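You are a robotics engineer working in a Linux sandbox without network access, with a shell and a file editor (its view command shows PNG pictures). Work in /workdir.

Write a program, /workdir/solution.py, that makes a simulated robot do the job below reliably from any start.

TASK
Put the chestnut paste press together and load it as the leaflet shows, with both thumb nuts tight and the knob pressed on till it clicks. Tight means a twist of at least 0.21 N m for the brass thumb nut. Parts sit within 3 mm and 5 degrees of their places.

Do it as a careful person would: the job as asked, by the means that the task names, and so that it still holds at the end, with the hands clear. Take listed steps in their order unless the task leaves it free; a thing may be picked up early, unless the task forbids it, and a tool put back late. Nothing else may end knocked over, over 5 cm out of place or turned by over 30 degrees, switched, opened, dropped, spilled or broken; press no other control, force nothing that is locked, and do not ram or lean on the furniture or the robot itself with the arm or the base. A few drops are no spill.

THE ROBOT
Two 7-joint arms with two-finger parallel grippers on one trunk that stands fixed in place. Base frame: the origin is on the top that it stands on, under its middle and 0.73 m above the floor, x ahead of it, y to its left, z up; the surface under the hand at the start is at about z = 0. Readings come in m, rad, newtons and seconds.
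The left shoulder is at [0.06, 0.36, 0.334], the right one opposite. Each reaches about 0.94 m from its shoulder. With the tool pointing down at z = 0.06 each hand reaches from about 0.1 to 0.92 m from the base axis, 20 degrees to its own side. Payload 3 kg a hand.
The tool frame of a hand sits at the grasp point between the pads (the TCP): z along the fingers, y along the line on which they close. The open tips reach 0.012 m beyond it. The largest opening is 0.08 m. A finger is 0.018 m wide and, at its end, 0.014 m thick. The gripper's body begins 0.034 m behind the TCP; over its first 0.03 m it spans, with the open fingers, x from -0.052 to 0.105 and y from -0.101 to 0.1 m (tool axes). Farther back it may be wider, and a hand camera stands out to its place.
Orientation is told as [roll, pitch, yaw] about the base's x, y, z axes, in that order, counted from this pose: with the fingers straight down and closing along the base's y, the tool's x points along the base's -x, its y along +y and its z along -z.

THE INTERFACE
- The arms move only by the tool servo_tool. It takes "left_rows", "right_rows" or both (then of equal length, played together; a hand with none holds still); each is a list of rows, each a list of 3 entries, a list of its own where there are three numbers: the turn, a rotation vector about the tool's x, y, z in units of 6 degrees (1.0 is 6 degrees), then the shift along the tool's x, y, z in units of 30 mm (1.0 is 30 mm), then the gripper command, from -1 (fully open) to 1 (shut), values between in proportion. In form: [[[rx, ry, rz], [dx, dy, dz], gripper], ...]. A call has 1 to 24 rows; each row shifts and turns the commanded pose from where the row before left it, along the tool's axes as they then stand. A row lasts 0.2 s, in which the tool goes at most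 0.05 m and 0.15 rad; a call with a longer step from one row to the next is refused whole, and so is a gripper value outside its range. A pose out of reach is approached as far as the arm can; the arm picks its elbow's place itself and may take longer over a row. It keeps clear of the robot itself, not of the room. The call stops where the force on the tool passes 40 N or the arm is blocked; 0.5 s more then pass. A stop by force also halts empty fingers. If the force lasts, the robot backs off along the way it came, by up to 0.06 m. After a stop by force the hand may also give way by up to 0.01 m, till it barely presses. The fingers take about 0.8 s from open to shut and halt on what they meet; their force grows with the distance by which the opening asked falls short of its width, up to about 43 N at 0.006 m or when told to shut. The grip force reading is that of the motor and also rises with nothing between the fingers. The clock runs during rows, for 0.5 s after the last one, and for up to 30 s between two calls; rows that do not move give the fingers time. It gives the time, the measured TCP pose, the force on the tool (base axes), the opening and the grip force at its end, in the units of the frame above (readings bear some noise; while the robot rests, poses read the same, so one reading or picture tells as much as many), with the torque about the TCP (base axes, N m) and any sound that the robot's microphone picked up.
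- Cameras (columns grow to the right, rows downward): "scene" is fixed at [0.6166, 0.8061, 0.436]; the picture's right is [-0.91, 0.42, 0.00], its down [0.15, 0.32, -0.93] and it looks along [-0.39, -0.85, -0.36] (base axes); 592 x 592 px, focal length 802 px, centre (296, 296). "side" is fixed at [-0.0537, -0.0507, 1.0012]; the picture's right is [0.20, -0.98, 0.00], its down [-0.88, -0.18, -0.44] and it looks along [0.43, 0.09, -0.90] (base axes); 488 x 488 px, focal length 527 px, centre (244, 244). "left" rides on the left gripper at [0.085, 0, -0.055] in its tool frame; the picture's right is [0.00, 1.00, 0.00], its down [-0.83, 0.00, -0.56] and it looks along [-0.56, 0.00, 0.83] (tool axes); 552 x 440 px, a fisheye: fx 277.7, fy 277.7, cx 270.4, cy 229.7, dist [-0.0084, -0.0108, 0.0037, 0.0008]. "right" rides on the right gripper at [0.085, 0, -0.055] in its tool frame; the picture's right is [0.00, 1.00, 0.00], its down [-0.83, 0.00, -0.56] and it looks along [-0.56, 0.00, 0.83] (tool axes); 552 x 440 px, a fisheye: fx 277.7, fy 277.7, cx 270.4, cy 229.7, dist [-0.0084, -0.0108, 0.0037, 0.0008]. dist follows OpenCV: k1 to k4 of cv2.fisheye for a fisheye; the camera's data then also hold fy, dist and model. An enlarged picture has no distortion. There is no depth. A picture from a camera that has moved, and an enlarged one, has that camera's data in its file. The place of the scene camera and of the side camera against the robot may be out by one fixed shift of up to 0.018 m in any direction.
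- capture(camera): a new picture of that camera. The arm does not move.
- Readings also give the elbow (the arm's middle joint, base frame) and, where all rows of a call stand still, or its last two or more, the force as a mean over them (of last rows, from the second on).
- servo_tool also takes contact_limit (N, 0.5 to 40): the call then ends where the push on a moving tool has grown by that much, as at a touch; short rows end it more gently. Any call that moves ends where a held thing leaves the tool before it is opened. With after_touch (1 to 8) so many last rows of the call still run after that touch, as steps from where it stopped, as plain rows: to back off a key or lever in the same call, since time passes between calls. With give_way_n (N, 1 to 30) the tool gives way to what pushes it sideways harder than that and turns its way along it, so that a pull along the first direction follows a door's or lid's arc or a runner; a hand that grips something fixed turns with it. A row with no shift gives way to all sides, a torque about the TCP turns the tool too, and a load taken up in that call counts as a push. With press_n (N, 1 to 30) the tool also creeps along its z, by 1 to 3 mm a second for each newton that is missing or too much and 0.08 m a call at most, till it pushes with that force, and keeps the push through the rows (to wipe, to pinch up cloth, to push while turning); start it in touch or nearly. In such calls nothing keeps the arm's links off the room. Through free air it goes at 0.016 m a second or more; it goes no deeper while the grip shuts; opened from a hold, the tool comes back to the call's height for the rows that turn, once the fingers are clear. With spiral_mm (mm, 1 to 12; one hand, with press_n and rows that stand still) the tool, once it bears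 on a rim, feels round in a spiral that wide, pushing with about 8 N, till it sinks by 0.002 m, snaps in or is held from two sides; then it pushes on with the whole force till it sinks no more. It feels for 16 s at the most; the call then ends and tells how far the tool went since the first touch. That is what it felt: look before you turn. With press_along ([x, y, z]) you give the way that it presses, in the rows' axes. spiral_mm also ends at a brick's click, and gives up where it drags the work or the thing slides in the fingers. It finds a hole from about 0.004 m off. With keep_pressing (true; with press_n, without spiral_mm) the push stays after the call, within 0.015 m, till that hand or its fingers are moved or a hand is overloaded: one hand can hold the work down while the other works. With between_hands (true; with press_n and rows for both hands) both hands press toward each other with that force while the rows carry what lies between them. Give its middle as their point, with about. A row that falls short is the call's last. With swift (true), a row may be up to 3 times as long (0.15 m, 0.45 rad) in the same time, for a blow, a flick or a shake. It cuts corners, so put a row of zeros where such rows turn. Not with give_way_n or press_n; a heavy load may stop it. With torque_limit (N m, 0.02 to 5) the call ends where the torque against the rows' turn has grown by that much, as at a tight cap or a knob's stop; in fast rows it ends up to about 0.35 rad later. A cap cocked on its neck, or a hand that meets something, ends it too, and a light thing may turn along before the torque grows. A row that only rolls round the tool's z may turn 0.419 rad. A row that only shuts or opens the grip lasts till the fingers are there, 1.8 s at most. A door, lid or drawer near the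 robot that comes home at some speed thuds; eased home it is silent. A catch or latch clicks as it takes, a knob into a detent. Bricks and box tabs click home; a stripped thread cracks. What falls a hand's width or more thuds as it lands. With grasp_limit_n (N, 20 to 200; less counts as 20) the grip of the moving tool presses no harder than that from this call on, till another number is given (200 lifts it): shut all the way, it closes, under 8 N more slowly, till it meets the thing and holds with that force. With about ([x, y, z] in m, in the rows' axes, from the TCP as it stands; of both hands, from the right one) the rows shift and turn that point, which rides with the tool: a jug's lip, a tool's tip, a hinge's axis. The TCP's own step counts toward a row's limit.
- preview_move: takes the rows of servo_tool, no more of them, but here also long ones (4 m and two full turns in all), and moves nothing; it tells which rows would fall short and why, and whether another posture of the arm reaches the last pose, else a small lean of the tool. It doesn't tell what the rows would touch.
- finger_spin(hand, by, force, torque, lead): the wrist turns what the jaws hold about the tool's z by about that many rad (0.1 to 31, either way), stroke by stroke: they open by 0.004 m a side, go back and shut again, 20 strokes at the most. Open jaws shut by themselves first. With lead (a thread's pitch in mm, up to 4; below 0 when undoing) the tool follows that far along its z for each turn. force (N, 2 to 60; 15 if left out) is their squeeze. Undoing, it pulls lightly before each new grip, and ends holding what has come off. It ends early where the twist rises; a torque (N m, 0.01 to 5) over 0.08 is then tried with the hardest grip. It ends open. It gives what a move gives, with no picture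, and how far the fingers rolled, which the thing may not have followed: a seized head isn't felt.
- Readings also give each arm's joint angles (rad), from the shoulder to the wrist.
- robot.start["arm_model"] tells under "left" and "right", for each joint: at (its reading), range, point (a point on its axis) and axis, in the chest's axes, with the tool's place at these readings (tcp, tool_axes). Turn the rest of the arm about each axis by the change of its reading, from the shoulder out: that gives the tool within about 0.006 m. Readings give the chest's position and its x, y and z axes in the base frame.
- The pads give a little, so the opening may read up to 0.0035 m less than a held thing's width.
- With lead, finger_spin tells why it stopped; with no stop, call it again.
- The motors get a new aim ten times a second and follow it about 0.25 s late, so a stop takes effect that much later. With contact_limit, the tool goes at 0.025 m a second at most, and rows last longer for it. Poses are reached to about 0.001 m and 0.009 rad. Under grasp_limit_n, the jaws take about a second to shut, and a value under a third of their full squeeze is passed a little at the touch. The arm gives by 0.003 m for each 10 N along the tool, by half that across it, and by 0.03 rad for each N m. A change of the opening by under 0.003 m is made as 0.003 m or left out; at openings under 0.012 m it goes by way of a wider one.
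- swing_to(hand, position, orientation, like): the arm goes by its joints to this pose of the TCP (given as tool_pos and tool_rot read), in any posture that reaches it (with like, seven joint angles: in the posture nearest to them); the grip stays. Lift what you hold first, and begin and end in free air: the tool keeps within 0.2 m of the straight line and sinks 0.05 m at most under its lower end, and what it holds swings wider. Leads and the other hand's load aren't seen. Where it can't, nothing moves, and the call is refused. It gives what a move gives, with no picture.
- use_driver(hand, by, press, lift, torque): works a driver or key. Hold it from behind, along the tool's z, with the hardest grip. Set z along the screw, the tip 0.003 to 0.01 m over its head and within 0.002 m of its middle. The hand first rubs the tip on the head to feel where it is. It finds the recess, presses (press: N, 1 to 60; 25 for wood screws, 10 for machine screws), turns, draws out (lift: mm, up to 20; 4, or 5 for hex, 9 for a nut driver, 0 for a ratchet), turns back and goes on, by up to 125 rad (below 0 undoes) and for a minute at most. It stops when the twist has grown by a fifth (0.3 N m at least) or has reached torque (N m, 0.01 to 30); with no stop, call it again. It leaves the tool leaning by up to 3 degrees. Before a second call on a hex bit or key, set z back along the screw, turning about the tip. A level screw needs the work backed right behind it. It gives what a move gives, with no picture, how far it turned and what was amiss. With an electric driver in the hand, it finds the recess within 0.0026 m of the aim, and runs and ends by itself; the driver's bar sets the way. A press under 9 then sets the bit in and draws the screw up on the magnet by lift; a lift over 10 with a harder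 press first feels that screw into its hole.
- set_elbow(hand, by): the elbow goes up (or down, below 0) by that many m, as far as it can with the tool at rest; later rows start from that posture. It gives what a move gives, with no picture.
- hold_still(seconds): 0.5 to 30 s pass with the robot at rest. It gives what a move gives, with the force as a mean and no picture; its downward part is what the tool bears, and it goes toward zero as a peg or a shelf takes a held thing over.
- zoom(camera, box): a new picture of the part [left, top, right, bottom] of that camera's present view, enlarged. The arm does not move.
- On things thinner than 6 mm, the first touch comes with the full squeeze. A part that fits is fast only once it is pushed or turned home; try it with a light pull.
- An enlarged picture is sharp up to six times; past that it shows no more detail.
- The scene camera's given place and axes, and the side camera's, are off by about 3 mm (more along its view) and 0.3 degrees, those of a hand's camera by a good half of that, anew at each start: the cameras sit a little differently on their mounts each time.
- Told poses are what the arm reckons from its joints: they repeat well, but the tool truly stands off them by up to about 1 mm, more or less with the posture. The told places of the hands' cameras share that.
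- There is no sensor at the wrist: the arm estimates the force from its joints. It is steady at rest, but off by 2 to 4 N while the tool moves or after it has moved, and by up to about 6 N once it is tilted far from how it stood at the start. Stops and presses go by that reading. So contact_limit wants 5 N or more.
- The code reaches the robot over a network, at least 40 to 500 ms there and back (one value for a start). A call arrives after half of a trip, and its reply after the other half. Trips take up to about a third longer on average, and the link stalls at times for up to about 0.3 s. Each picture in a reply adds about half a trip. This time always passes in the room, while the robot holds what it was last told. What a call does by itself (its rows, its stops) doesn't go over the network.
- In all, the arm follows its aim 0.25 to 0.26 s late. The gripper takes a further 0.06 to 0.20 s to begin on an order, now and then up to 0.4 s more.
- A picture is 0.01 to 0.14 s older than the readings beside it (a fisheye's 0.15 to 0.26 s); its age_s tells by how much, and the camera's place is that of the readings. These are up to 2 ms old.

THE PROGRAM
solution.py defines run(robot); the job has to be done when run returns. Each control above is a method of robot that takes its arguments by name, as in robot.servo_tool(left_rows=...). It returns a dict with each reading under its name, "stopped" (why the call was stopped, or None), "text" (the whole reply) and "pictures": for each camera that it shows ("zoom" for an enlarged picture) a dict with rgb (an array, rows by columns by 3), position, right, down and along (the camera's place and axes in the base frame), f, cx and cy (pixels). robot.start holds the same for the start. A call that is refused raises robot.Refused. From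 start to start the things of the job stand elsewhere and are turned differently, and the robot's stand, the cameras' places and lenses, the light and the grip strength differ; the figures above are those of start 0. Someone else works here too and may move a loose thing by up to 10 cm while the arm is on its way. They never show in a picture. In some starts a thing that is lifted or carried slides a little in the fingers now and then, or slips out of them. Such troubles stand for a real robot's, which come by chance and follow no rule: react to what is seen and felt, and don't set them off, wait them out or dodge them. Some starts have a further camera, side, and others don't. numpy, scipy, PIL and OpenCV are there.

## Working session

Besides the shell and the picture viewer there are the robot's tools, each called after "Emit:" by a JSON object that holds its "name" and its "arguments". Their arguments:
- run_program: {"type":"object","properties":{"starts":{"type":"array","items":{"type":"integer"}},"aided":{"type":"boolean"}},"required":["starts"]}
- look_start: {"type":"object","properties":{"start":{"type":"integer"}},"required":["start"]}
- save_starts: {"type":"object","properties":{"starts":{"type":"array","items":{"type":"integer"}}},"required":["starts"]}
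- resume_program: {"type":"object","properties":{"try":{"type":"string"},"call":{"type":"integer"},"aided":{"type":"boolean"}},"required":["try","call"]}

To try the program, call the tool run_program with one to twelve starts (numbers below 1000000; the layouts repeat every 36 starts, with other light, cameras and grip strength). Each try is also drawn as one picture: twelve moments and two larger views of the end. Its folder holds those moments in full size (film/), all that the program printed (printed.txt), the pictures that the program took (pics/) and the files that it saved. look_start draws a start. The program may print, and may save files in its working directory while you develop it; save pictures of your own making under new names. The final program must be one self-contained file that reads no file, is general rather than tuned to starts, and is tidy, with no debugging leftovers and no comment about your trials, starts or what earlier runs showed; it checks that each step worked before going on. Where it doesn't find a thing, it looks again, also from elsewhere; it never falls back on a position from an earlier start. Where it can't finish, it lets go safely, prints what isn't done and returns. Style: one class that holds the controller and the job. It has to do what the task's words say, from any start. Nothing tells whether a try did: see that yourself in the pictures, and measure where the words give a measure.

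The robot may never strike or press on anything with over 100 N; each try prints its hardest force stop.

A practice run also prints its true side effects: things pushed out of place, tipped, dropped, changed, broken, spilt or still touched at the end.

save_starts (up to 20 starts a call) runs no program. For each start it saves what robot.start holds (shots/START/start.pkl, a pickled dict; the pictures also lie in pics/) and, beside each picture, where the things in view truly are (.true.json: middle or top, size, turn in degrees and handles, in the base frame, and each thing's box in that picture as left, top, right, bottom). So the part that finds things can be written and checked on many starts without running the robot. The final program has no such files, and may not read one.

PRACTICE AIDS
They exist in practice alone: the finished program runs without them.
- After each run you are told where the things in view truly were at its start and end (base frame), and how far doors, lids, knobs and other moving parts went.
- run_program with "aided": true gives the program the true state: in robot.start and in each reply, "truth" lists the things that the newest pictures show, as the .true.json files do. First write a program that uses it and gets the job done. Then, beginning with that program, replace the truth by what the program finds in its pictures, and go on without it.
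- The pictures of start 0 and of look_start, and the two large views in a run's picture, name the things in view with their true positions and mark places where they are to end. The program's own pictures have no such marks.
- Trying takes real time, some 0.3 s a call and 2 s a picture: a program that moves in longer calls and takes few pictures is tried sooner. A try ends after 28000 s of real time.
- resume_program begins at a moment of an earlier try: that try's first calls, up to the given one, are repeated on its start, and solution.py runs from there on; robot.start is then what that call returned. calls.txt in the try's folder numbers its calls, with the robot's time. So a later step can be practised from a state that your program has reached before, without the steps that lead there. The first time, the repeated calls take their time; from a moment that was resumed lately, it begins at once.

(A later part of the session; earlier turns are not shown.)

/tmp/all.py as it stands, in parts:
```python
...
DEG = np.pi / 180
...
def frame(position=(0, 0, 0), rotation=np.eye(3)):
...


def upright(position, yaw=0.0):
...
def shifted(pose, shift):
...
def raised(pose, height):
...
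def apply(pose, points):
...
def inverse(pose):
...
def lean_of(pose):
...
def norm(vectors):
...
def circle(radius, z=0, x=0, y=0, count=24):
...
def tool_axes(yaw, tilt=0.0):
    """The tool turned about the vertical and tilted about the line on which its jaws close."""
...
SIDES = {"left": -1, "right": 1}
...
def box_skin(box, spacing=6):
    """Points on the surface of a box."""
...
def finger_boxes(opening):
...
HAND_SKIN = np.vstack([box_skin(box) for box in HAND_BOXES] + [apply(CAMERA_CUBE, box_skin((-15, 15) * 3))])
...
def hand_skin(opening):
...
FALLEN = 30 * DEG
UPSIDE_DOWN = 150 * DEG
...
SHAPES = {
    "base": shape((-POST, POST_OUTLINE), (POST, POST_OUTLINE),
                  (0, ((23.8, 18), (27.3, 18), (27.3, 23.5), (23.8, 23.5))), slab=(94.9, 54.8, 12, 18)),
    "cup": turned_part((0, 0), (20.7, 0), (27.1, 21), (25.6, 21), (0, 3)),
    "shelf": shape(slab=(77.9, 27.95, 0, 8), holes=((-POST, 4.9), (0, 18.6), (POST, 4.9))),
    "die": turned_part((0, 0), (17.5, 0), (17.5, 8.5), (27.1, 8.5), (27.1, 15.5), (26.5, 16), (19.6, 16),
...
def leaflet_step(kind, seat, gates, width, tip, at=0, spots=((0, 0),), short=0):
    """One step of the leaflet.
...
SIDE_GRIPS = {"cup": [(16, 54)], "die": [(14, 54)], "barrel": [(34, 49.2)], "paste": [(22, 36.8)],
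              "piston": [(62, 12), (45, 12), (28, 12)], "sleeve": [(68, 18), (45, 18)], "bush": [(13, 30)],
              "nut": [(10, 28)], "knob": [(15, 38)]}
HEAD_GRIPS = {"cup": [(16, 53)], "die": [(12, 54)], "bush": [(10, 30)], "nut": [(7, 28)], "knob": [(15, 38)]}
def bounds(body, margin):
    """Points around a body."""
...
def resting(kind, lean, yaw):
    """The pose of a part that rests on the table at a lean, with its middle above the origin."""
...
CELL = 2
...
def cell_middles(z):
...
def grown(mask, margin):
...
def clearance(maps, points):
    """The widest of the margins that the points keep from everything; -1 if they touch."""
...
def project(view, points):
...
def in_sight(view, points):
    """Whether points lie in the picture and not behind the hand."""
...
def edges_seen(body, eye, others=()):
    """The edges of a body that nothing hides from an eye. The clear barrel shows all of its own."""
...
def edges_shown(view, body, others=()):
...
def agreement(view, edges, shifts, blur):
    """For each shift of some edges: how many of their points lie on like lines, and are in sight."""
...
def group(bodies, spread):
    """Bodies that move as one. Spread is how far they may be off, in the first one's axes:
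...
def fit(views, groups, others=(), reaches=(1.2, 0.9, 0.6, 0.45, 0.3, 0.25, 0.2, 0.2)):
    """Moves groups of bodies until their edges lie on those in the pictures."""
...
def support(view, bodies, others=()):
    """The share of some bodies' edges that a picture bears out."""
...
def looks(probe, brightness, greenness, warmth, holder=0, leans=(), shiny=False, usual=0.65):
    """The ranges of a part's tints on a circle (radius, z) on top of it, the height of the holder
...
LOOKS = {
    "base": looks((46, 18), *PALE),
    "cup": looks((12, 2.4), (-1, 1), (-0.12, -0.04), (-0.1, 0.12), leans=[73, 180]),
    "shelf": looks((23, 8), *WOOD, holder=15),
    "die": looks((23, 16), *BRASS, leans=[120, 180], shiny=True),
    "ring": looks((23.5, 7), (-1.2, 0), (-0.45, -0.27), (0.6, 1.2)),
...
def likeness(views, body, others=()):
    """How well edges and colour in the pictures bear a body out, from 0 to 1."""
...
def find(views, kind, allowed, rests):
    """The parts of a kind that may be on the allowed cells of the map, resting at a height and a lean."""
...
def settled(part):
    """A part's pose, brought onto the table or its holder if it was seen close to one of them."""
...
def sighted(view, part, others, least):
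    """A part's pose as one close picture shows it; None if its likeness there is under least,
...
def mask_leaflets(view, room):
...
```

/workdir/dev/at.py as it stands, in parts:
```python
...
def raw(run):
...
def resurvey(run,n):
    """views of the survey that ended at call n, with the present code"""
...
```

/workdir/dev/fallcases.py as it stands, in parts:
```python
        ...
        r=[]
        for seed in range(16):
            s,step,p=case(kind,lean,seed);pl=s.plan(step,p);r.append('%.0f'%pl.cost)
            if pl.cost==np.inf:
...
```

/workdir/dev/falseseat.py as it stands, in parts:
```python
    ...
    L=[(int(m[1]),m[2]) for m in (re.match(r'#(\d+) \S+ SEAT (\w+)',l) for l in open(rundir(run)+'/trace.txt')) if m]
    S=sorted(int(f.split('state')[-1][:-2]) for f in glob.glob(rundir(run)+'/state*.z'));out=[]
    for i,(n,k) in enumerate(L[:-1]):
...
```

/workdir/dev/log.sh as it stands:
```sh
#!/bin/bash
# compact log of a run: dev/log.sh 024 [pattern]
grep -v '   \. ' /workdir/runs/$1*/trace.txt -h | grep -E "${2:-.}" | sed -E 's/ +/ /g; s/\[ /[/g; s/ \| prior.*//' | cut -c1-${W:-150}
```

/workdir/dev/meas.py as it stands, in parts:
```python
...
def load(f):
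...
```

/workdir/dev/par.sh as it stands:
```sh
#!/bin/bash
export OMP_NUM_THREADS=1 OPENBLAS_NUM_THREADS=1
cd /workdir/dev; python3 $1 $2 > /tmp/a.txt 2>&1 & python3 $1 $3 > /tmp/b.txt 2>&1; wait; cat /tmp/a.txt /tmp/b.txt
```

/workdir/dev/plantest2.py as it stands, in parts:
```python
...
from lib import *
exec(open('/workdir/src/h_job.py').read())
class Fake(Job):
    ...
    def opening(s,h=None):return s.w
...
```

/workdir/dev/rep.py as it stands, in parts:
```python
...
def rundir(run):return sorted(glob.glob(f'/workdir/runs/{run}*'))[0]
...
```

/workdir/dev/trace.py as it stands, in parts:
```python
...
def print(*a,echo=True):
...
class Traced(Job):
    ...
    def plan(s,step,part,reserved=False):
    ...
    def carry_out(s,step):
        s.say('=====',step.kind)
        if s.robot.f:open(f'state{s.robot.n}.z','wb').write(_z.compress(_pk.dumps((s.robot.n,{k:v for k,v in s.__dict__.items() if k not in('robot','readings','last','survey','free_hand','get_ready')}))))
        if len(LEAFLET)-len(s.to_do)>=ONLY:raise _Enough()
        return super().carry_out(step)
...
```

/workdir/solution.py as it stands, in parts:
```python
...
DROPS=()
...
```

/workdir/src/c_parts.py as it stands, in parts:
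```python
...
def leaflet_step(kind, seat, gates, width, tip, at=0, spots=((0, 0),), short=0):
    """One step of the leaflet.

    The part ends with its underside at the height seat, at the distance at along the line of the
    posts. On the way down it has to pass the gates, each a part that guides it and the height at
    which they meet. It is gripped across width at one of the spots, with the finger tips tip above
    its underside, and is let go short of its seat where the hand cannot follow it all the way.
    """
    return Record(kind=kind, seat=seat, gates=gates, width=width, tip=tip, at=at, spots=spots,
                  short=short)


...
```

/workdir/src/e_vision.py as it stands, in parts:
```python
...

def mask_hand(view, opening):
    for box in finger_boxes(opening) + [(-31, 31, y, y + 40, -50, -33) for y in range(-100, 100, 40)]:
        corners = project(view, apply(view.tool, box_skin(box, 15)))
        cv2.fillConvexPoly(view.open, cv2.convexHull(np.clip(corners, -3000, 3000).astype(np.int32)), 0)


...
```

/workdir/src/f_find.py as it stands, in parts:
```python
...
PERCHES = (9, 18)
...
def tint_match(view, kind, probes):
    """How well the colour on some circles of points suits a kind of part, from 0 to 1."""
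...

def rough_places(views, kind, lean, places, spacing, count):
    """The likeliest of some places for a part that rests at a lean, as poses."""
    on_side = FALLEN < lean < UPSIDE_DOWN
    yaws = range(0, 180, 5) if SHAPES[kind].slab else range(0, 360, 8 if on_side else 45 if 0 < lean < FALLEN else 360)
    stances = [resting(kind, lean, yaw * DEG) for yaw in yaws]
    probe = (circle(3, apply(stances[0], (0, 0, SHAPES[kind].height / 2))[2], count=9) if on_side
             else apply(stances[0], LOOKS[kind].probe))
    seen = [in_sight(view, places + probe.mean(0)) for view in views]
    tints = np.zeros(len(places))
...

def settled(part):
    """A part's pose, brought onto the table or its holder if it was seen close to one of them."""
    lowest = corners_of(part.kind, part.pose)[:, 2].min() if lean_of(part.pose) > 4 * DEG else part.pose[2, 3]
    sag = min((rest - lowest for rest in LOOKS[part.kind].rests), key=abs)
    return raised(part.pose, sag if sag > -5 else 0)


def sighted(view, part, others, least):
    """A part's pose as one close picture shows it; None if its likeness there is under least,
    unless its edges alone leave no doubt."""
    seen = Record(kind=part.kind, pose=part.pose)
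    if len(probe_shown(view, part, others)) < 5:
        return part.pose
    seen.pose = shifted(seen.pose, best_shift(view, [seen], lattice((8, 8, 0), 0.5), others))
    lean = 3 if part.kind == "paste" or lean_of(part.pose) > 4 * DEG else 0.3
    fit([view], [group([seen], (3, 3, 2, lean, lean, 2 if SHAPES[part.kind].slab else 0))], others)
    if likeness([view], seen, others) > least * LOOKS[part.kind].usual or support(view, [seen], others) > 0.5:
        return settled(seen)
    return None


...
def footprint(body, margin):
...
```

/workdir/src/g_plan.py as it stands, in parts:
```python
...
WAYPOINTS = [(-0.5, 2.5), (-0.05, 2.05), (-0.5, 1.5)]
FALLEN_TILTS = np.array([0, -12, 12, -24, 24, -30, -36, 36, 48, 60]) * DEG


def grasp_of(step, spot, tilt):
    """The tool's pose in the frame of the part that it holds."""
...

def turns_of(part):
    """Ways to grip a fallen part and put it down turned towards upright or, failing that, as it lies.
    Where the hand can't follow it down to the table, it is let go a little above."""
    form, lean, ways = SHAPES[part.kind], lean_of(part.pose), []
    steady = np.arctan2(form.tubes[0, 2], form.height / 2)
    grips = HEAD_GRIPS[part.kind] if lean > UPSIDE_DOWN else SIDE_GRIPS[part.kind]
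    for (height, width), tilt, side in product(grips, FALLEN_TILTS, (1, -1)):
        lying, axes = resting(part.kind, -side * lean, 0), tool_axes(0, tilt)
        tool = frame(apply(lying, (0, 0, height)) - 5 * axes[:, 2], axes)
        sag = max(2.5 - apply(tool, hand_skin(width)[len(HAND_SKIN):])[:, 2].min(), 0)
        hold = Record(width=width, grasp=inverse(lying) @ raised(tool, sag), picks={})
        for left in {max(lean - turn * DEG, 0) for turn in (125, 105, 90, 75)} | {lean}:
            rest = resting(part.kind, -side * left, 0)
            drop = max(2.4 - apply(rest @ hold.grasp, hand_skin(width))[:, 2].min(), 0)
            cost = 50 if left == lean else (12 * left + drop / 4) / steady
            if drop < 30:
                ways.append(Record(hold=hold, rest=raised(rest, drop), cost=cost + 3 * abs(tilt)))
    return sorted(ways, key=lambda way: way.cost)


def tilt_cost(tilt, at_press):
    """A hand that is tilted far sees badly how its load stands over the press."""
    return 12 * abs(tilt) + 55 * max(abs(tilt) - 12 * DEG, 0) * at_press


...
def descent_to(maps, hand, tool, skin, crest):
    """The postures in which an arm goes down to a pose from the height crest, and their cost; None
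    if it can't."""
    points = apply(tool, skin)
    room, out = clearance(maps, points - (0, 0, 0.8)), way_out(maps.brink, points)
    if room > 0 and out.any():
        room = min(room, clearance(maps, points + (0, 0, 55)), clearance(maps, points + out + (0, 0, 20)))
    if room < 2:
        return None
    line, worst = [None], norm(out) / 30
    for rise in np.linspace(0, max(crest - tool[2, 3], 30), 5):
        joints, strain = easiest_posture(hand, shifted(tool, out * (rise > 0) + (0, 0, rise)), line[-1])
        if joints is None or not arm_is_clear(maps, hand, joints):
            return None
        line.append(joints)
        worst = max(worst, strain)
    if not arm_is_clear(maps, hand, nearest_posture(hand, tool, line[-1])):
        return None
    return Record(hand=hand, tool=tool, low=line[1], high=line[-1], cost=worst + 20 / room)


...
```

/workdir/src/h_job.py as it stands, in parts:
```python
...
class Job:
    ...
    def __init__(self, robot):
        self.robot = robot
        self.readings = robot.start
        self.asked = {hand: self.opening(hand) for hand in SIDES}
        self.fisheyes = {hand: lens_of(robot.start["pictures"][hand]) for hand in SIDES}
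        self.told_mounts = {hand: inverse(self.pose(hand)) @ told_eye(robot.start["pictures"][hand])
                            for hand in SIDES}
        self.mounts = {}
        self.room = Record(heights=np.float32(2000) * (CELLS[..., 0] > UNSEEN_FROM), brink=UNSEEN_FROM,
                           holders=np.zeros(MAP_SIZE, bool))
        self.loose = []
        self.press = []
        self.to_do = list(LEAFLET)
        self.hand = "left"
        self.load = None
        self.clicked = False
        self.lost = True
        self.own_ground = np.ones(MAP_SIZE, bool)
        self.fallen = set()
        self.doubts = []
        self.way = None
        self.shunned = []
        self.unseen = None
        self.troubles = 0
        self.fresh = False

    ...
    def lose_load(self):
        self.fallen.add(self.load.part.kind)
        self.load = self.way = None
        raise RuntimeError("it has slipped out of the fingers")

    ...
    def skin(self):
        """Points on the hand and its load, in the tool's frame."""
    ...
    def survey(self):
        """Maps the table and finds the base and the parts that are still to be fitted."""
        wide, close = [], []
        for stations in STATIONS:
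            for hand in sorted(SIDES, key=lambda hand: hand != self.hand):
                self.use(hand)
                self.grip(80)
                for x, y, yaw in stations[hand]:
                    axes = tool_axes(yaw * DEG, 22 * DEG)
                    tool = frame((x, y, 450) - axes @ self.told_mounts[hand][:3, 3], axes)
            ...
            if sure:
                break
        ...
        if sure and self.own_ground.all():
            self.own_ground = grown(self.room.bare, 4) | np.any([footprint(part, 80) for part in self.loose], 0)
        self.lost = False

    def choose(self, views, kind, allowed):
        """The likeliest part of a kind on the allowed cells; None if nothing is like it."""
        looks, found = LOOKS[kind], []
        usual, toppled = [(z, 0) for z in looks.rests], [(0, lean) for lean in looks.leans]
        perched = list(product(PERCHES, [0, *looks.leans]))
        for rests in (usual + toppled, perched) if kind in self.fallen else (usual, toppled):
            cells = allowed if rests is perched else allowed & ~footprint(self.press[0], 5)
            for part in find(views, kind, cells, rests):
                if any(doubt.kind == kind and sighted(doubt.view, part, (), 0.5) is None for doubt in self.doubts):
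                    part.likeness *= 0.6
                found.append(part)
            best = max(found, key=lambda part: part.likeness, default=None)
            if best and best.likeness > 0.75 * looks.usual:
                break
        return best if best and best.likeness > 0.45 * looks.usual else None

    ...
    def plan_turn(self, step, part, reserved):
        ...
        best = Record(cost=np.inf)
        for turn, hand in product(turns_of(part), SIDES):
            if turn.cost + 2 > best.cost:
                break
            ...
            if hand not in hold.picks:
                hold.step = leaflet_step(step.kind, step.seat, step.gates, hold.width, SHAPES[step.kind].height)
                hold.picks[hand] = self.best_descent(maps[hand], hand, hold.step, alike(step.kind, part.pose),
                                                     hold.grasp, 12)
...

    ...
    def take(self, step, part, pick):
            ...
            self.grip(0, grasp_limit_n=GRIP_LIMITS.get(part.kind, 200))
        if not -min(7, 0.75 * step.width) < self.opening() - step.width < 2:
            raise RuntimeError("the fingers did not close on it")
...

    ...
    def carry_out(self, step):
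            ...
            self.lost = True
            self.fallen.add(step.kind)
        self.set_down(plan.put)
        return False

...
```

View /workdir/pics/a.png

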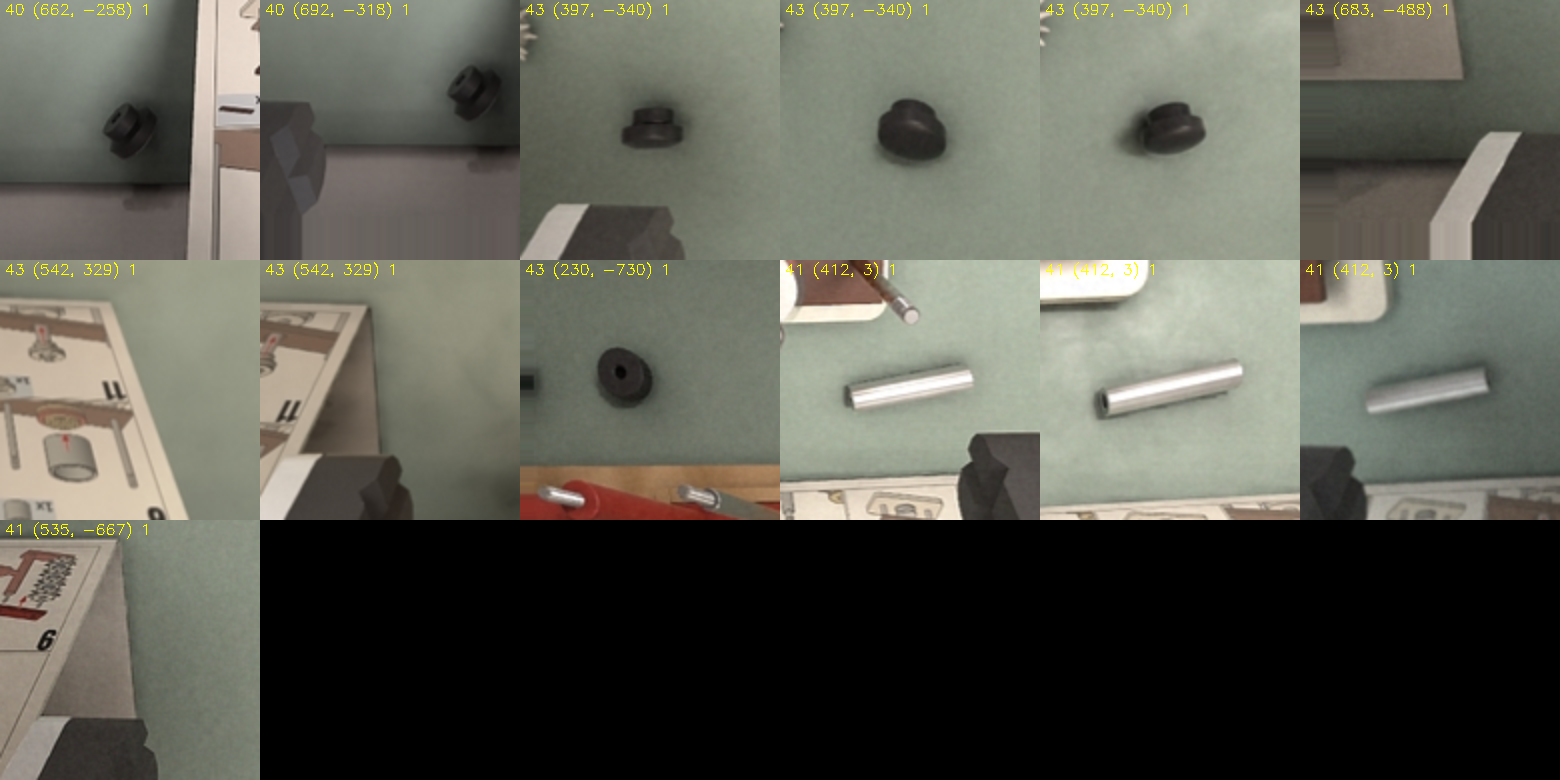

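```bash
cd /workdir && cat > dev/decoy.py <<'EOF'
from plantest3 import *
import re
C=[('048_start40',1476,'knob',(662,-258)),('048_start43',1376,'knob',(397,-340)),('048_start43',1418,'knob',(397,-340)),('048_start41',628,'sleeve',(412,3)),('048_start40',272,'barrel',(307,-74)),('048_start39',476,'paste',(230,260)),('048_start39',913,'bar',(230,569))]
for i in map(int,sys.argv[1:]):
    run,n,kind,xy=C[i];n0=min(int(f.split('state')[-1][:-2]) for f in glob.glob(rundir(run)+'/state*.z'))
    _,_,old=resurvey(run,n0);s,wide,close=resurvey(run,n)
    for v in close+old:mask_leaflets(v,s.room)
    print(run,n,kind,xy,'own',s.own_ground.mean().round(2),[d.kind for d in s.doubts])
    L=LOOKS[kind];t=time.time()
    F=find(close,kind,s.room.within&s.own_ground,[(z,0) for z in L.rests]+[(0,l) for l in L.leans])
    for p in sorted(F,key=lambda p:-p.likeness)[:7]:
        print('   ',apply(p.pose,(0,0,SHAPES[kind].height/2)).round(),round(lean_of(p.pose)/DEG),'%.2f old %.2f'%(p.likeness,likeness(old,p)),[len(edges_shown(v,p)) for v in close],[sighted(d.view,p,(),.5) is not None for d in s.doubts])
EOF
dev/par.sh decoy.py "0 1 2" "3 4 5 6"
```

```text
048_start40 1476 knob (662, -258) own 0.38 []
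    [ 702. -318.   18.] 60 0.66 old 0.58 [0, 0, 0, 0, 255, 0] []
    [ 703. -304.   16.] 60 0.66 old 0.59 [0, 0, 0, 0, 253, 0] []
    [ 702. -329.   17.] 60 0.65 old 0.55 [0, 0, 0, 0, 255, 0] []
    [ 702. -343.   17.] 61 0.54 old 0.42 [0, 0, 0, 0, 223, 0] []
    [ 664. -257.   12.] 0 0.49 old -0.00 [0, 0, 0, 0, 158, 0] []
    [ 669. -258.    9.] 173 0.40 old 0.00 [0, 0, 0, 0, 202, 0] []
    [ 520. -208.   20.] 86 0.23 old 0.23 [59, 0, 0, 87, 201, 108] []
048_start43 1376 knob (397, -340) own 0.39 []
    [ 399. -339.   12.] 0 0.53 old -0.05 [0, 0, 0, 165, 165, 174] []
    [ 224. -739.   12.] 0 0.43 old 0.44 [0, 0, 0, 0, 0, 167] []
    [ 400. -341.   14.] 178 0.42 old -0.08 [0, 0, 0, 192, 201, 202] []
    [ 399. -345.    4.] 173 0.34 old -0.07 [0, 0, 0, 189, 197, 200] []
    [ 231. -739.   14.] 53 0.31 old 0.31 [0, 0, 0, 0, 0, 161] []
    [ 221. -744.   11.] 171 0.28 old 0.31 [0, 0, 0, 0, 0, 189] []
    [485.  83.  21.] 91 0.25 old 0.22 [56, 154, 0, 0, 97, 0] []
048_start43 1418 knob (397, -340) own 0.39 ['knob']
    [ 399. -339.   12.] 0 0.53 old -0.05 [165, 165, 174, 0, 0, 0] [False]
    [ 224. -739.   12.] 0 0.48 old 0.46 [0, 0, 167, 0, 0, 0] [True]
    [ 399. -341.   15.] 177 0.39 old -0.08 [191, 201, 201, 0, 0, 0] [False]
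    [ 397. -339.   16.] 62 0.36 old -0.00 [176, 180, 183, 0, 0, 0] [True]
    [ 398. -346.    4.] 173 0.34 old -0.07 [189, 196, 200, 0, 0, 0] [False]
    [ 226. -737.   14.] 49 0.29 old 0.31 [0, 0, 174, 0, 0, 0] [True]
    [ 221. -745.   10.] 172 0.29 old 0.30 [0, 0, 187, 0, 0, 0] [True]
048_start41 628 sleeve (412, 3) own 0.36 []
    [413.   4.   8.] 91 0.47 old -0.00 [259, 262, 0, 244, 244, 0] []
    [ 330. -192.    8.] 89 0.31 old 0.11 [259, 245, 237, 258, 0, 0] []
    [ 107. -449.   52.] 0 0.26 old 0.27 [58, 25, 267, 0, 0, 0] []
    [ 100. -449.   43.] 0 0.24 old 0.27 [70, 26, 267, 0, 0, 0] []
    [240. -85.  44.] 0 0.21 old 0.05 [264, 265, 0, 265, 111, 0] []
    [ 332. -187.   39.] 0 0.20 old 0.06 [257, 260, 130, 101, 0, 0] []
    [ 327. -185.   53.] 0 0.20 old -0.02 [257, 257, 104, 85, 0, 0] []
048_start40 272 barrel (307, -74) own 0.38 ['barrel']
    [291. -93.  24.] 89 0.41 old 0.03 [446, 446, 0, 446, 376, 0] [False]
    [ 434. -258.   27.] 0 0.39 old 0.38 [446, 446, 446, 50, 0, 0] [True]
    [ 602. -210.   23.] 90 0.33 old 0.31 [0, 217, 84, 0, 0, 0] [True]
    [ 251. -337.   27.] 0 0.31 old 0.31 [446, 446, 446, 0, 0, 0] [True]
    [ 539. -271.   24.] 0 0.31 old 0.29 [91, 446, 400, 23, 0, 0] [True]
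    [ 523. -447.   26.] 0 0.31 old 0.30 [45, 446, 446, 0, 0, 0] [True]
    [ 398. -182.   20.] 89 0.29 old 0.31 [446, 446, 420, 431, 38, 0] [True]
048_start39 476 paste (230, 260) own 0.45 []
    [230. 262.  14.] 13 0.50 old 0.00 [0, 0, 0, 201, 204, 205] []
    [233. 259.  19.] 91 0.46 old 0.00 [0, 0, 0, 216, 194, 202] []
    [233. 259.  19.] 0 0.44 old 0.00 [0, 0, 0, 204, 206, 206] []
    [233. 258.  20.] 0 0.44 old 0.00 [0, 0, 0, 204, 206, 206] []
    [234. 254.  21.] 11 0.43 old 0.00 [0, 0, 0, 205, 206, 206] []
    [234. 269.  22.] 0 0.37 old 0.00 [0, 0, 0, 204, 205, 206] []
    [234. 271.  17.] 0 0.33 old 0.00 [0, 0, 0, 204, 205, 206] []
048_start39 913 bar (230, 569) own 0.45 []
    [230. 569.   6.] 0 0.69 old 0.20 [0, 0, 0, 0, 0, 512] []
    [232. 567.  15.] 0 0.67 old 0.22 [0, 0, 0, 0, 0, 512] []
    [243. 564.  20.] 0 0.45 old 0.16 [0, 0, 0, 0, 0, 512] []
    [239. 571.   4.] 0 0.44 old 0.17 [0, 0, 0, 0, 0, 513] []
    [218. 565.   6.] 0 0.38 old 0.20 [0, 0, 0, 0, 0, 511] []
    [222. 562.  21.] 0 0.36 old 0.21 [0, 0, 0, 0, 0, 511] []
    [259. 577.   5.] 0 0.34 old 0.13 [0, 0, 0, 0, 0, 513] []
```

```bash
cd /workdir && dev/e <<'EOF'
import re
s=open('/workdir/src/f_find.py').read()
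a=s.index('def rough_places');b=s.index('def settled')
s=s[:a]+'''def edge_shares(views, kind, stances, places, spacing):
    """For each of a part's stances at each of some places: the share of its edges that the pictures bear out."""
    sums = np.zeros((len(stances), 2, len(places)))
    patches = places[:, 0] // 120 * 100 + places[:, 1] // 120
    for view in views:
        seen = in_sight(view, places + apply(stances[0], (0, 0, SHAPES[kind].height / 2)))
        for patch in np.unique(patches[seen]):
            some = np.flatnonzero(seen & (patches == patch))
            middle = places[some].mean(0)
            for stance, total in zip(stances, sums):
                edges = edges_seen(Record(kind=kind, pose=shifted(stance, middle)), view.eye[:3, 3])
                edges = edges[np.linspace(0, len(edges) - 1, 120).astype(int)]
                total[:, some] += agreement(view, edges, places[some] - middle, spacing / 2)
    return sums[:, 0] / (sums[:, 1] + 20)


def rough_places(views, backdrop, kind, lean, places, spacing):
    """The four likeliest of some places for a part that rests at a lean, as poses."""
    on_side = FALLEN < lean < UPSIDE_DOWN
    yaws = range(0, 180, 5) if SHAPES[kind].slab else range(0, 360, 8 if on_side else 45 if 0 < lean < FALLEN else 360)
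    stances = [resting(kind, lean, yaw * DEG) for yaw in yaws]
    probe = (circle(3, apply(stances[0], (0, 0, SHAPES[kind].height / 2))[2], count=9) if on_side
             else apply(stances[0], LOOKS[kind].probe))
    tints = np.zeros(len(places))
    for view in views:
        seen = in_sight(view, places + probe.mean(0))
        tints[seen] = np.maximum(tints[seen], tint_match(view, kind, places[seen, None] + probe))
    places, tints = places[tints > 0.45], tints[tints > 0.45]
    now, before = (edge_shares(some, kind, stances, places, spacing) for some in (views, backdrop))
    scores = np.sqrt(tints) * (now - np.maximum(before, 0))
    best, poses = scores.max(0), []
    while len(poses) < 4 and best.max(initial=0) > 0.02:
        at = best.argmax()
        poses.append(shifted(stances[scores[:, at].argmax()], places[at]))
        best[norm(places[:, :2] - places[at, :2]) < 12] = 0
    return poses


def find(views, kind, allowed, rests, backdrop=()):
    """The parts of a kind that may be on the allowed cells of the map, resting at a height and a lean.
    What the pictures of a backdrop show as well does not count."""
    found = []
    for z, lean in rests:
        stride = 2 if SHAPES[kind].slab or lean or z in PERCHES else 1
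        places = cell_middles(z)[::stride, ::stride][allowed[::stride, ::stride]]
        for pose in rough_places(views, backdrop, kind, lean, places, stride * CELL):
            body = Record(kind=kind, pose=pose)
            sway, swivel = 4 * (lean > 0 or z in PERCHES), 3 if SHAPES[kind].slab else 0
            for _ in range(2 if sway else 0):
                fit(views, [group([body], (4, 4, 4, 6, 6, swivel))], reaches=(4, 4, 3, 3, 2))
            fit(views, [group([body], (3, 3, 2, sway, sway, swivel))], reaches=(2, 2, 1.5, 1, 1))
            body.likeness = likeness(views, body) - max(likeness(backdrop, body), 0)
            body.likeness /= 1 + ((body.pose[2, 3] + 1 - pose[2, 3]) / 18) ** 2
            found.append(body)
    return found


'''+s[b:]
open('/workdir/src/f_find.py','w').write(s)
sub('E','''def mask_hand(view, opening):
    for box in finger_boxes(opening) + [(-31, 31, y, y + 40, -50, -33) for y in range(-100, 100, 40)]:
        corners = project(view, apply(view.tool, box_skin(box, 15)))
        cv2.fillConvexPoly(view.open, cv2.convexHull(np.clip(corners, -3000, 3000).astype(np.int32)), 0)
''','''def mask_out(view, points):
    cv2.fillConvexPoly(view.open, cv2.convexHull(np.clip(project(view, points), -3000, 3000).astype(np.int32)), 0)


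def mask_hand(view, opening):
    for box in finger_boxes(opening) + [(-31, 31, y, y + 40, -50, -33) for y in range(-100, 100, 40)]:
        mask_out(view, apply(view.tool, box_skin(box, 15)))
''')
sub('H','''        self.fallen = set()
''','''        self.backdrop = []
        self.fallen = {}
''')
sub('H','''        self.fallen.add(self.load.part.kind)
''','''        self.fallen[self.load.part.kind] = self.backdrop
''')
sub('H','''            self.fallen.add(step.kind)
''','''            self.fallen[step.kind] = self.backdrop
''')
sub('H','''        """Maps the table and finds the base and the parts that are still to be fitted."""''',
'''        """Maps the table and finds the base and the parts that are still to be fitted. The pictures,
        without these parts, are kept as the backdrop against which one that falls is looked for."""''')
sub('H','''self.loose], 0)
        self.lost = False
''','''self.loose], 0)
        for view, part in product(close, self.loose):
            mask_out(view, bounds(part, 12))
            view.fields = {}
        self.backdrop, self.lost = close, False
''')
sub('H','''        for rests in (usual + toppled, perched) if kind in self.fallen else (usual, toppled):
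            cells = allowed if rests is perched else allowed & ~footprint(self.press[0], 5)
            for part in find(views, kind, cells, rests):
                if any(doubt.kind == kind and sighted(doubt.view, part, (), 0.5) is None for doubt in self.doubts):
''','''        doubts = [doubt.view for doubt in self.doubts if doubt.kind == kind]
        views = views + doubts[-1:] * (kind in self.fallen)
        for rests in (usual + toppled, perched) if kind in self.fallen else (usual, toppled):
            cells = allowed if rests is perched else allowed & ~footprint(self.press[0], 5)
            for part in find(views, kind, cells, rests, self.fallen.get(kind, ())):
                if any(sighted(view, part, (), 0.5) is None for view in doubts):
''')
sub('T',"not in('robot','readings','last','survey','free_hand','get_ready')}","not in('robot','readings','last','survey','free_hand','get_ready')}|{'backdrop':[],'fallen':{k:[] for k in s.fallen}}")
EOF
grep -n "sighted" src/*.py; grep -hE "PART" runs/04[678]*/trace.txt | grep -E "lean (9|8|10|17|6)[0-9]\." | cut -c1-140
```

```text
src/f_find.py:132:def sighted(view, part, others, least):
src/h_job.py:263:                if any(sighted(view, part, (), 0.5) is None for view in doubts):
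src/h_job.py:299:        pose = sighted(view, part, others, 0.5 * 0.85 ** len(self.doubts))
#528 983s PART paste moved [ 0.6 -0.7  0.4] like 0.67 ERR paste [ 0.8 -0.1  0.7] lean 90.6/90
#531 987s PART paste moved [ 0.1  0.4 -0.4] like 0.40 ERR paste [0.6 0.4 0.9] lean 88.6/90
#1114 2050s PART bush moved [-0.1 -0.4 -0. ] like 0.78 ERR bush [-1.   0.5 -0.3] lean 179.0/180
#1117 2054s PART bush moved [ 0.1  0.9 -0.1] like 0.29 ERR bush [-0.9 -0.4 -0.4] lean 179.5/180
#1170 2162s PART bush moved [-0.3  0.2 -0.7] like 0.72 ERR bush [ 0.8 -0.2  0.2] lean 90.2/90
#1173 2166s PART bush moved [-0.3 -0.5 -0.1] like 0.17 ERR bush [ 0.5 -0.7  0.1] lean 89.9/90
#243 424s PART barrel moved [0. 0. 0.] like 0.05 ERR barrel [ 0.3 -0.7 -0.3] lean 89.3/90
#306 560s PART barrel moved [0. 0. 0.] like 0.03 ERR barrel [  87.7 -105.4   18.5] lean 90.1/90
#371 697s PART barrel moved [0. 0. 0.] like -0.00 ERR barrel [ 67.6 835.8  17.8] lean 81.4/90
#408 773s PART barrel moved [ 0.1 -1.   0. ] like 0.39 ERR barrel [ 0.4  0.2 -0.3] lean 90.0/90
#403 761s PART piston moved [0. 0. 0.] like 0.05 ERR piston [-0.1  1.1  0.9] lean 102.4/101
#443 854s PART piston moved [0. 0. 0.] like -0.01 ERR piston [-0.7  0.9  1. ] lean 103.0/101
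#508 1011s PART piston moved [ 2.3 -0.8 -0.3] like 0.30 ERR piston [ 0.4 -1.   1.1] lean 101.4/101
#1758 3552s PART knob moved [0. 0. 0.] like 0.00 ERR knob [  61.5 -611.3  -37.5] lean 94.0/60
```

```bash
cd /workdir && dev/e <<'EOF'
s=open('/workdir/src/g_plan.py').read()
a=s.index('def turns_of');b=s.index('def tilt_cost')
s=s[:a]+'''def hold_on(step, lying, middle, axes, width):
    """A grip around some point of a fallen part, as deep as the table allows."""
    tool = frame(middle - 5 * axes[:, 2], axes)
    sag = max(2.5 - apply(tool, hand_skin(width)[len(HAND_SKIN):])[:, 2].min(), 0)
    return Record(step=leaflet_step(step.kind, step.seat, step.gates, width, SHAPES[step.kind].height),
                  grasp=inverse(lying) @ raised(tool, sag), picks={})


def turns_of(step, lean):
    """Ways to grip a fallen part and put it down turned towards upright. Where the hand can't follow
    it down to the table, it is let go a little above."""
    form, ways = SHAPES[step.kind], []
    steady = np.arctan2(form.tubes[0, 2], form.height / 2)
    grips = HEAD_GRIPS[step.kind] if lean > UPSIDE_DOWN else SIDE_GRIPS[step.kind]
    for (height, width), tilt, side in product(grips, FALLEN_TILTS, (1, -1)):
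        lying = resting(step.kind, -side * lean, 0)
        hold = hold_on(step, lying, apply(lying, (0, 0, height)), tool_axes(0, tilt), width)
        for left in {max(lean - turn * DEG, 0) for turn in (125, 105, 90, 75)}:
            rest = resting(step.kind, -side * left, 0)
            drop = max(2.4 - apply(rest @ hold.grasp, hand_skin(width))[:, 2].min(), 0)
            if drop < 30:
                cost = (12 * left + drop / 4) / steady + 3 * abs(tilt)
                ways.append(Record(hold=hold, rest=raised(rest, drop), cost=cost))
    return ways


def carries_of(step, lean):
    """Ways to carry a fallen part off as it lies. Jaws that come askew turn it as they shut."""
    form, lying, ways = SHAPES[step.kind], resting(step.kind, lean, 0), []
    surface = apply(lying, np.vstack([circle(radius, z) for _, _, radius, low, high in form.tubes
                                      for z in np.linspace(low, high, int((high - low) / 4) + 2)]))
    heights = form.height * np.array([0.5, 0.12, 0.88] if form.height > 60 else [0.5])
    for height, skew, tilt in product(heights, range(0, 360, 90 if step.kind == "paste" else 30), CARRY_TILTS):
        tool = frame(apply(lying, (0, 0, height)), tool_axes(skew * DEG, tilt))
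        along, across, _ = apply(inverse(tool), surface).T
        low, high = np.percentile(across[abs(along) < 11], (0, 100))
        if high - low < 70:
            hold = hold_on(step, lying, apply(tool, (0, (low + high) / 2, 0)), tool[:3, :3], round(high - low))
            hold.step.slack = hold.step.width - 4
            cost = CARRY_COST + 3 * abs(tilt) + 10 * abs(np.sin(2 * skew * DEG)) + abs(height - form.height / 2) / 10
            ways.append(Record(hold=hold, rest=lying, cost=cost))
    return ways


'''+s[b:]
s=s.replace('''FALLEN_TILTS = np.array([0, -12, 12, -24, 24, -30, -36, 36, 48, 60]) * DEG
''','''FALLEN_TILTS = np.array([0, -12, 12, -24, 24, -30, -36, 36, 48, 60]) * DEG
CARRY_TILTS = np.array([0, -15, 15, -30, 30, 48]) * DEG
CARRY_COST = 45
''')
s=s.replace('''    points = apply(tool, skin)
    room, out =''','''    if clearance(maps, apply(tool, skin[::25])) < 2:
        return None
    points = apply(tool, skin)
    room, out =''')
open('/workdir/src/g_plan.py','w').write(s)
sub('C','''    its underside, and is let go short of its seat where the hand cannot follow it all the way.
    """
    return Record(kind=kind, seat=seat, gates=gates, width=width, tip=tip, at=at, spots=spots,
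                  short=short)''','''    its underside, and is let go short of its seat where the hand cannot follow it all the way.
    Jaws that hold it may read less than its width by some slack.
    """
    return Record(kind=kind, seat=seat, gates=gates, width=width, tip=tip, at=at, spots=spots,
                  short=short, slack=min(7, 0.75 * width))''')
sub('H','if not -min(7, 0.75 * step.width) < self.opening()','if not -step.slack < self.opening()')
sub('H','''        for turn, hand in product(turns_of(part), SIDES):
''','''        turns = turns_of(step, lean_of(part.pose)) + carries_of(step, lean_of(part.pose))
        for turn, hand in product(sorted(turns, key=lambda turn: turn.cost), SIDES):
''')
sub('H','''                hold.step = leaflet_step(step.kind, step.seat, step.gates, hold.width, SHAPES[step.kind].height)
''','')
sub('F','''    if likeness([view], seen, others) > least * LOOKS[part.kind].usual or support(view, [seen], others) > 0.5:
''','''    least *= LOOKS[part.kind].usual * (0.7 if lean_of(part.pose) > FALLEN else 1)
    if likeness([view], seen, others) > least or support(view, [seen], others) > 0.5:
''')
EOF
cd dev; sed -i "s/pl=s.plan(step,p);r.append('%.0f'%pl.cost)/t=time.time();pl=s.plan(step,p);r.append('%.0f'%pl.cost+('\/%.0fs'%(time.time()-t) if pl.cost>40 else ''))/; s/range(16)/range(30)/" fallcases.py; OMP_NUM_THREADS=1 timeout 570 python3 fallcases.py
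```

```text
sleeve ['6', 'inf/2s', '6', '7', 'inf/2s', 'inf/2s', '3', '63/2s', '64/6s', '4', '4', '19', '71/3s', '3', '15', '3', '3', 'inf/2s', 'inf/2s', '8', '23', '3', '5', '2', '59/3s', 'inf/2s', '3', 'inf/2s', 'inf/2s', '10']
piston ['59/1s', '3', '55/1s', '3', '3', '2', '16', 'inf/1s', '2', '52/3s', '3', '11', '3', '15', '14', '8', '3', '10', '61/3s', '3', '55/1s', '10', '4', '54/3s', '48/1s', '52/2s', '49/1s', '4', '2', '67/1s']
barrel ['48/3s', '6', '17', '4', '6', '5', '3', '8', '3', '3', '5', '4', '50/2s', '8', '9', '8', '3', '4', '47/1s', '5', '11', '4', '4', '4', '3', '3', '47/2s', '3', '3', '12']
paste ['7', '4', '24', '5', '6', '4', '5', '4', '5', '8', '51/2s', '4', '7', '7', '11', '48/3s', '47/3s', '50/2s', '12', '4', '49/2s', '17', '11', '6', '5', '8', '9', '47/2s', '3', 'inf/1s']
```

View /workdir/pics/a.png

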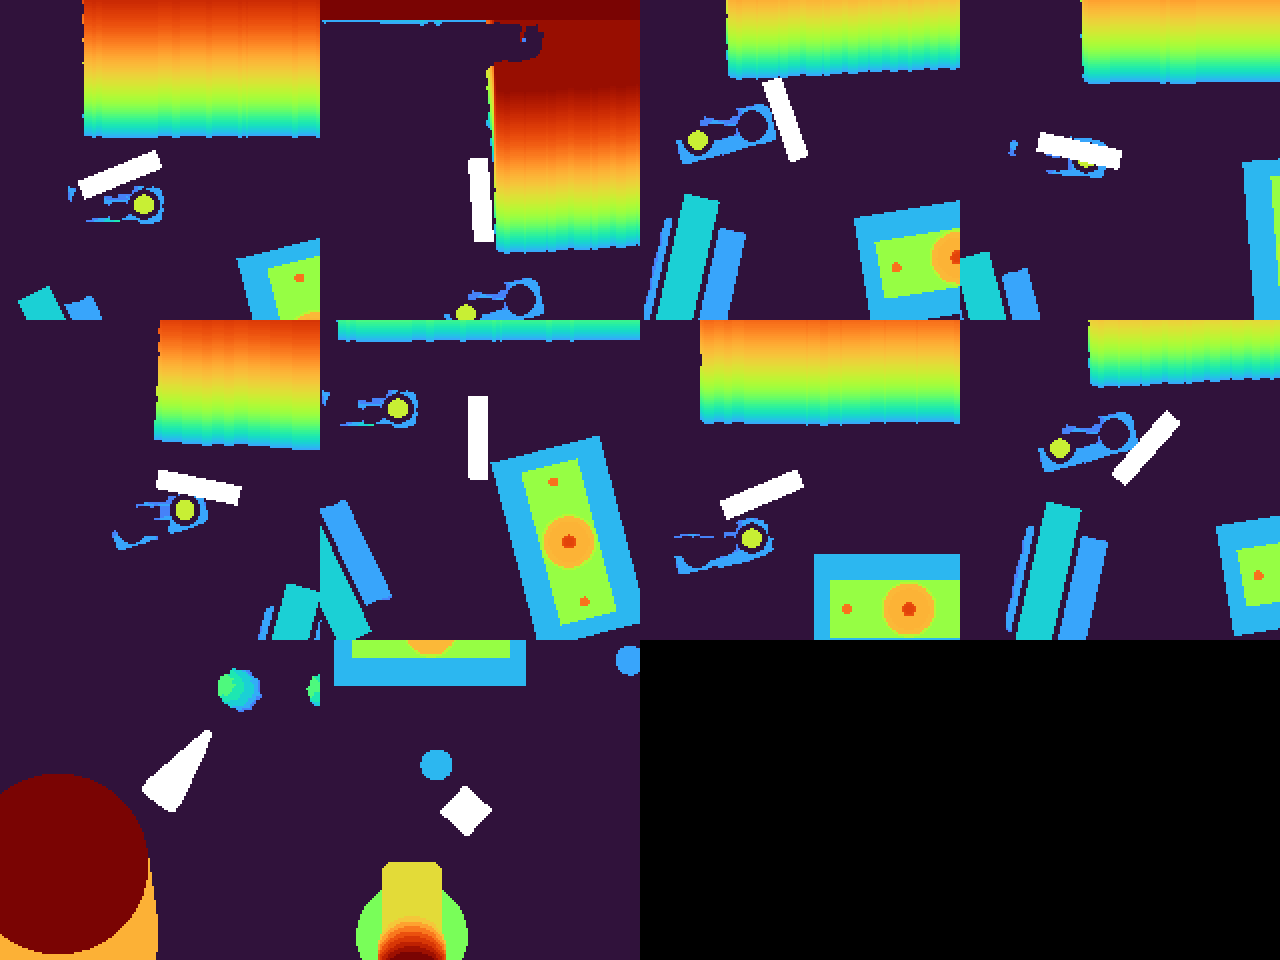

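```bash
cd /workdir && python3 - <<'EOF'
s=open('dev/decoy.py').read()
a=s.index("    for v in close+old")
s=s[:a]+'''    for v in close+old:mask_leaflets(v,s.room)
    for v,p in product(old,s0.loose):mask_out(v,bounds(p,12));v.fields={}
    s.fallen={kind:old};t=time.time()
    p=s.choose(close,kind,s.room.within&s.own_ground);p.pose=settled(p);t=time.time()-t
    s.loose=[q for q in s.loose if q.kind!=kind]+[p]
    pl=s.plan(s.to_do[0],p)
    print(run,n,kind,xy,apply(p.pose,(0,0,SHAPES[kind].height/2)).round(),round(lean_of(p.pose)/DEG),'%.2f'%p.likeness,'%.0fs'%t,'plan %.0f'%pl.cost,flush=True)
'''
s=s.replace("_,_,old=","s0,_,old=").replace("(230,569))]","(230,569)),('047_start15',332,'piston',(119,-77))]")
open('dev/decoy.py','w').write(s)
EOF
dev/par.sh decoy.py "0 1 2 7" "3 4 5 6"; dev/py <<'EOF'
from plantest3 import *
for x in raw('048_start40')[1450:1480]:
    for t in x[2].get('truth') or []:
        if t['name']=='round knob':r=t
print(r)
EOF
```

```text
048_start40 1476 knob (662, -258) [ 664. -257.   12.] 0 0.49 17s plan inf
048_start43 1376 knob (397, -340) [ 399. -339.   12.] 0 0.53 18s plan 3
048_start43 1418 knob (397, -340) [ 399. -340.   17.] 25 0.44 66s plan 5
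047_start15 332 piston (119, -77) [118. -77.  15.] 97 0.63 17s plan 25
048_start41 628 sleeve (412, 3) [413.   4.  10.] 91 0.47 53s plan 61
048_start40 272 barrel (307, -74) [ 434. -258.   25.] 0 0.39 57s plan 2
048_start39 476 paste (230, 260) [233. 259.  19.] 89 0.64 6s plan inf
048_start39 913 bar (230, 569) [230. 569.   5.] 0 0.69 3s plan 10
{'name': 'round knob', 'centre': [0.662, -0.258, 0.019], 'size': [0.038, 0.038, 0.025], 'yaw': 129.0, 'tilt': 97, 'foot_top_z': [-0.009, 0.047]}
```

```bash
cd /workdir && dev/e <<'EOF'
s=open('/workdir/src/h_job.py').read()
a=s.index('        looks, found = LOOKS[kind], []');b=s.index('                if any(sighted(view, part')
s=s[:a]+'''        looks, found = LOOKS[kind], []
        usual, toppled = [(z, 0) for z in looks.rests], [(0, lean) for lean in looks.leans]
        doubts = [doubt.view for doubt in self.doubts if doubt.kind == kind]
        table = allowed & ~footprint(self.press[0], 5)
        searches = [(table, usual), (table, toppled)]
        if kind in self.fallen:
            perches = allowed & grown(self.room.holders | footprint(self.press[0], 0), SHAPES[kind].radius)
            searches = [(table, usual + toppled), (perches, product(PERCHES, [0, *looks.leans]))]
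            views = views + doubts[-1:]
        for cells, rests in searches:
            for part in find(views, kind, cells, rests, self.fallen.get(kind, ())):
'''+s[b:]
open('/workdir/src/h_job.py','w').write(s)
EOF
dev/par.sh decoy.py "2" "3"; W=130 dev/log.sh 048_start39 | sed -n '/^#953/,/^#1014/p' | head -12
```

```text
048_start43 1418 knob (397, -340) [ 397. -338.   17.] 62 0.37 35s plan 5
048_start41 628 sleeve (412, 3) [413.   4.  10.] 91 0.47 33s plan 61
#953 1727s SURVEY cpu 21 base [305.6 285.8] 90 bar(232,567):0.66 bush(174,-141):0.93 nut(351,123):0.85 nut(410,28):0.81 knob(246,1
#953 1727s ===== bar
#953 1727s PLAN bar cost 12.8 left tilt 12 pick 3.8 put 5.9 cpu 3
#960 1764s PART bar moved [-1.3 -2.6 0. ] like 0.52 ERR bar [-5.7 -0.1 -1.2] lean 0.1/7 dyaw 0.6
#963 1768s PART bar moved [5.7 2.2 0. ] like 0.28 ERR bar [0.2 -0.5 0. ] lean 0.1/7 dyaw 0.1
BUG Traceback (most recent call last):
 File "solution.py", line 2114, in advance
 try:return super().advance()
 ~~~~~~~~~~~~~~~^^
 File "solution.py", line 2033, in advance
 return self.carry_out(self.to_do[0])
 ~~~~~~~~~~~~~~^^^^^^^^^^^^^^^
```

```bash
cd /workdir && dev/e <<'EOF'
sub('H','''            if sure:
                break
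''','''            if sure and self.troubles < 3:
                break
''')
sub('H','''        if plan.cost == np.inf:
            raise RuntimeError("no hand''','''        if plan.cost == np.inf:
            self.troubles += 2
            raise RuntimeError("no hand''')
EOF
cat > dev/story.py <<'EOF'
# short story of the troubles of runs
import sys,re,glob
for d in sorted(sum((glob.glob(f'/workdir/runs/{a}*') for a in sys.argv[1:]),[])):
    print('==',d.split('/')[-1]);blocks=[];kind=None
    for l in open(d+'/trace.txt'):
        l=l.strip()
        if '=====' in l:
            k=l.split()[-1]
            if k!=kind:kind=k;blocks.append([k])
            continue
        if not blocks or '   . ' in l:continue
        if 'SURVEY' in l:l=l.split()[0]+' S '+' '.join(x[len(kind):] for x in re.findall(kind+r'\([^ ]*',l))
        elif 'PLAN' in l:l=' '.join(l.split()[3:]).replace(kind+' cost ','').replace('left tilt ','l').replace('right tilt ','r');l=re.sub(r' pick.*put [0-9.]+','',l);l=re.sub(r' cpu \d\d?$','',l);l=re.sub(r'RELAY\[[^\]]*\]','R',l)
        elif 'DROP' in l:l='!'+' '.join(l.split()[:1]+l.split()[4:])
        elif 'HOVER' in l:l='hover'
        elif l[0]!='#':l='!'+l.replace(kind+': ','').replace('it has slipped out of the fingers','slip').replace(f'the {kind} is not where it was','gone')[:70]
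        else:continue
        if l!=blocks[-1][-1]:blocks[-1].append(l)
    for b in blocks:
        if any(x[0]=='!' or x.startswith('ROOM') for x in b):print('  ',' | '.join(b)[:700])
EOF
```

```text
(no output)
```

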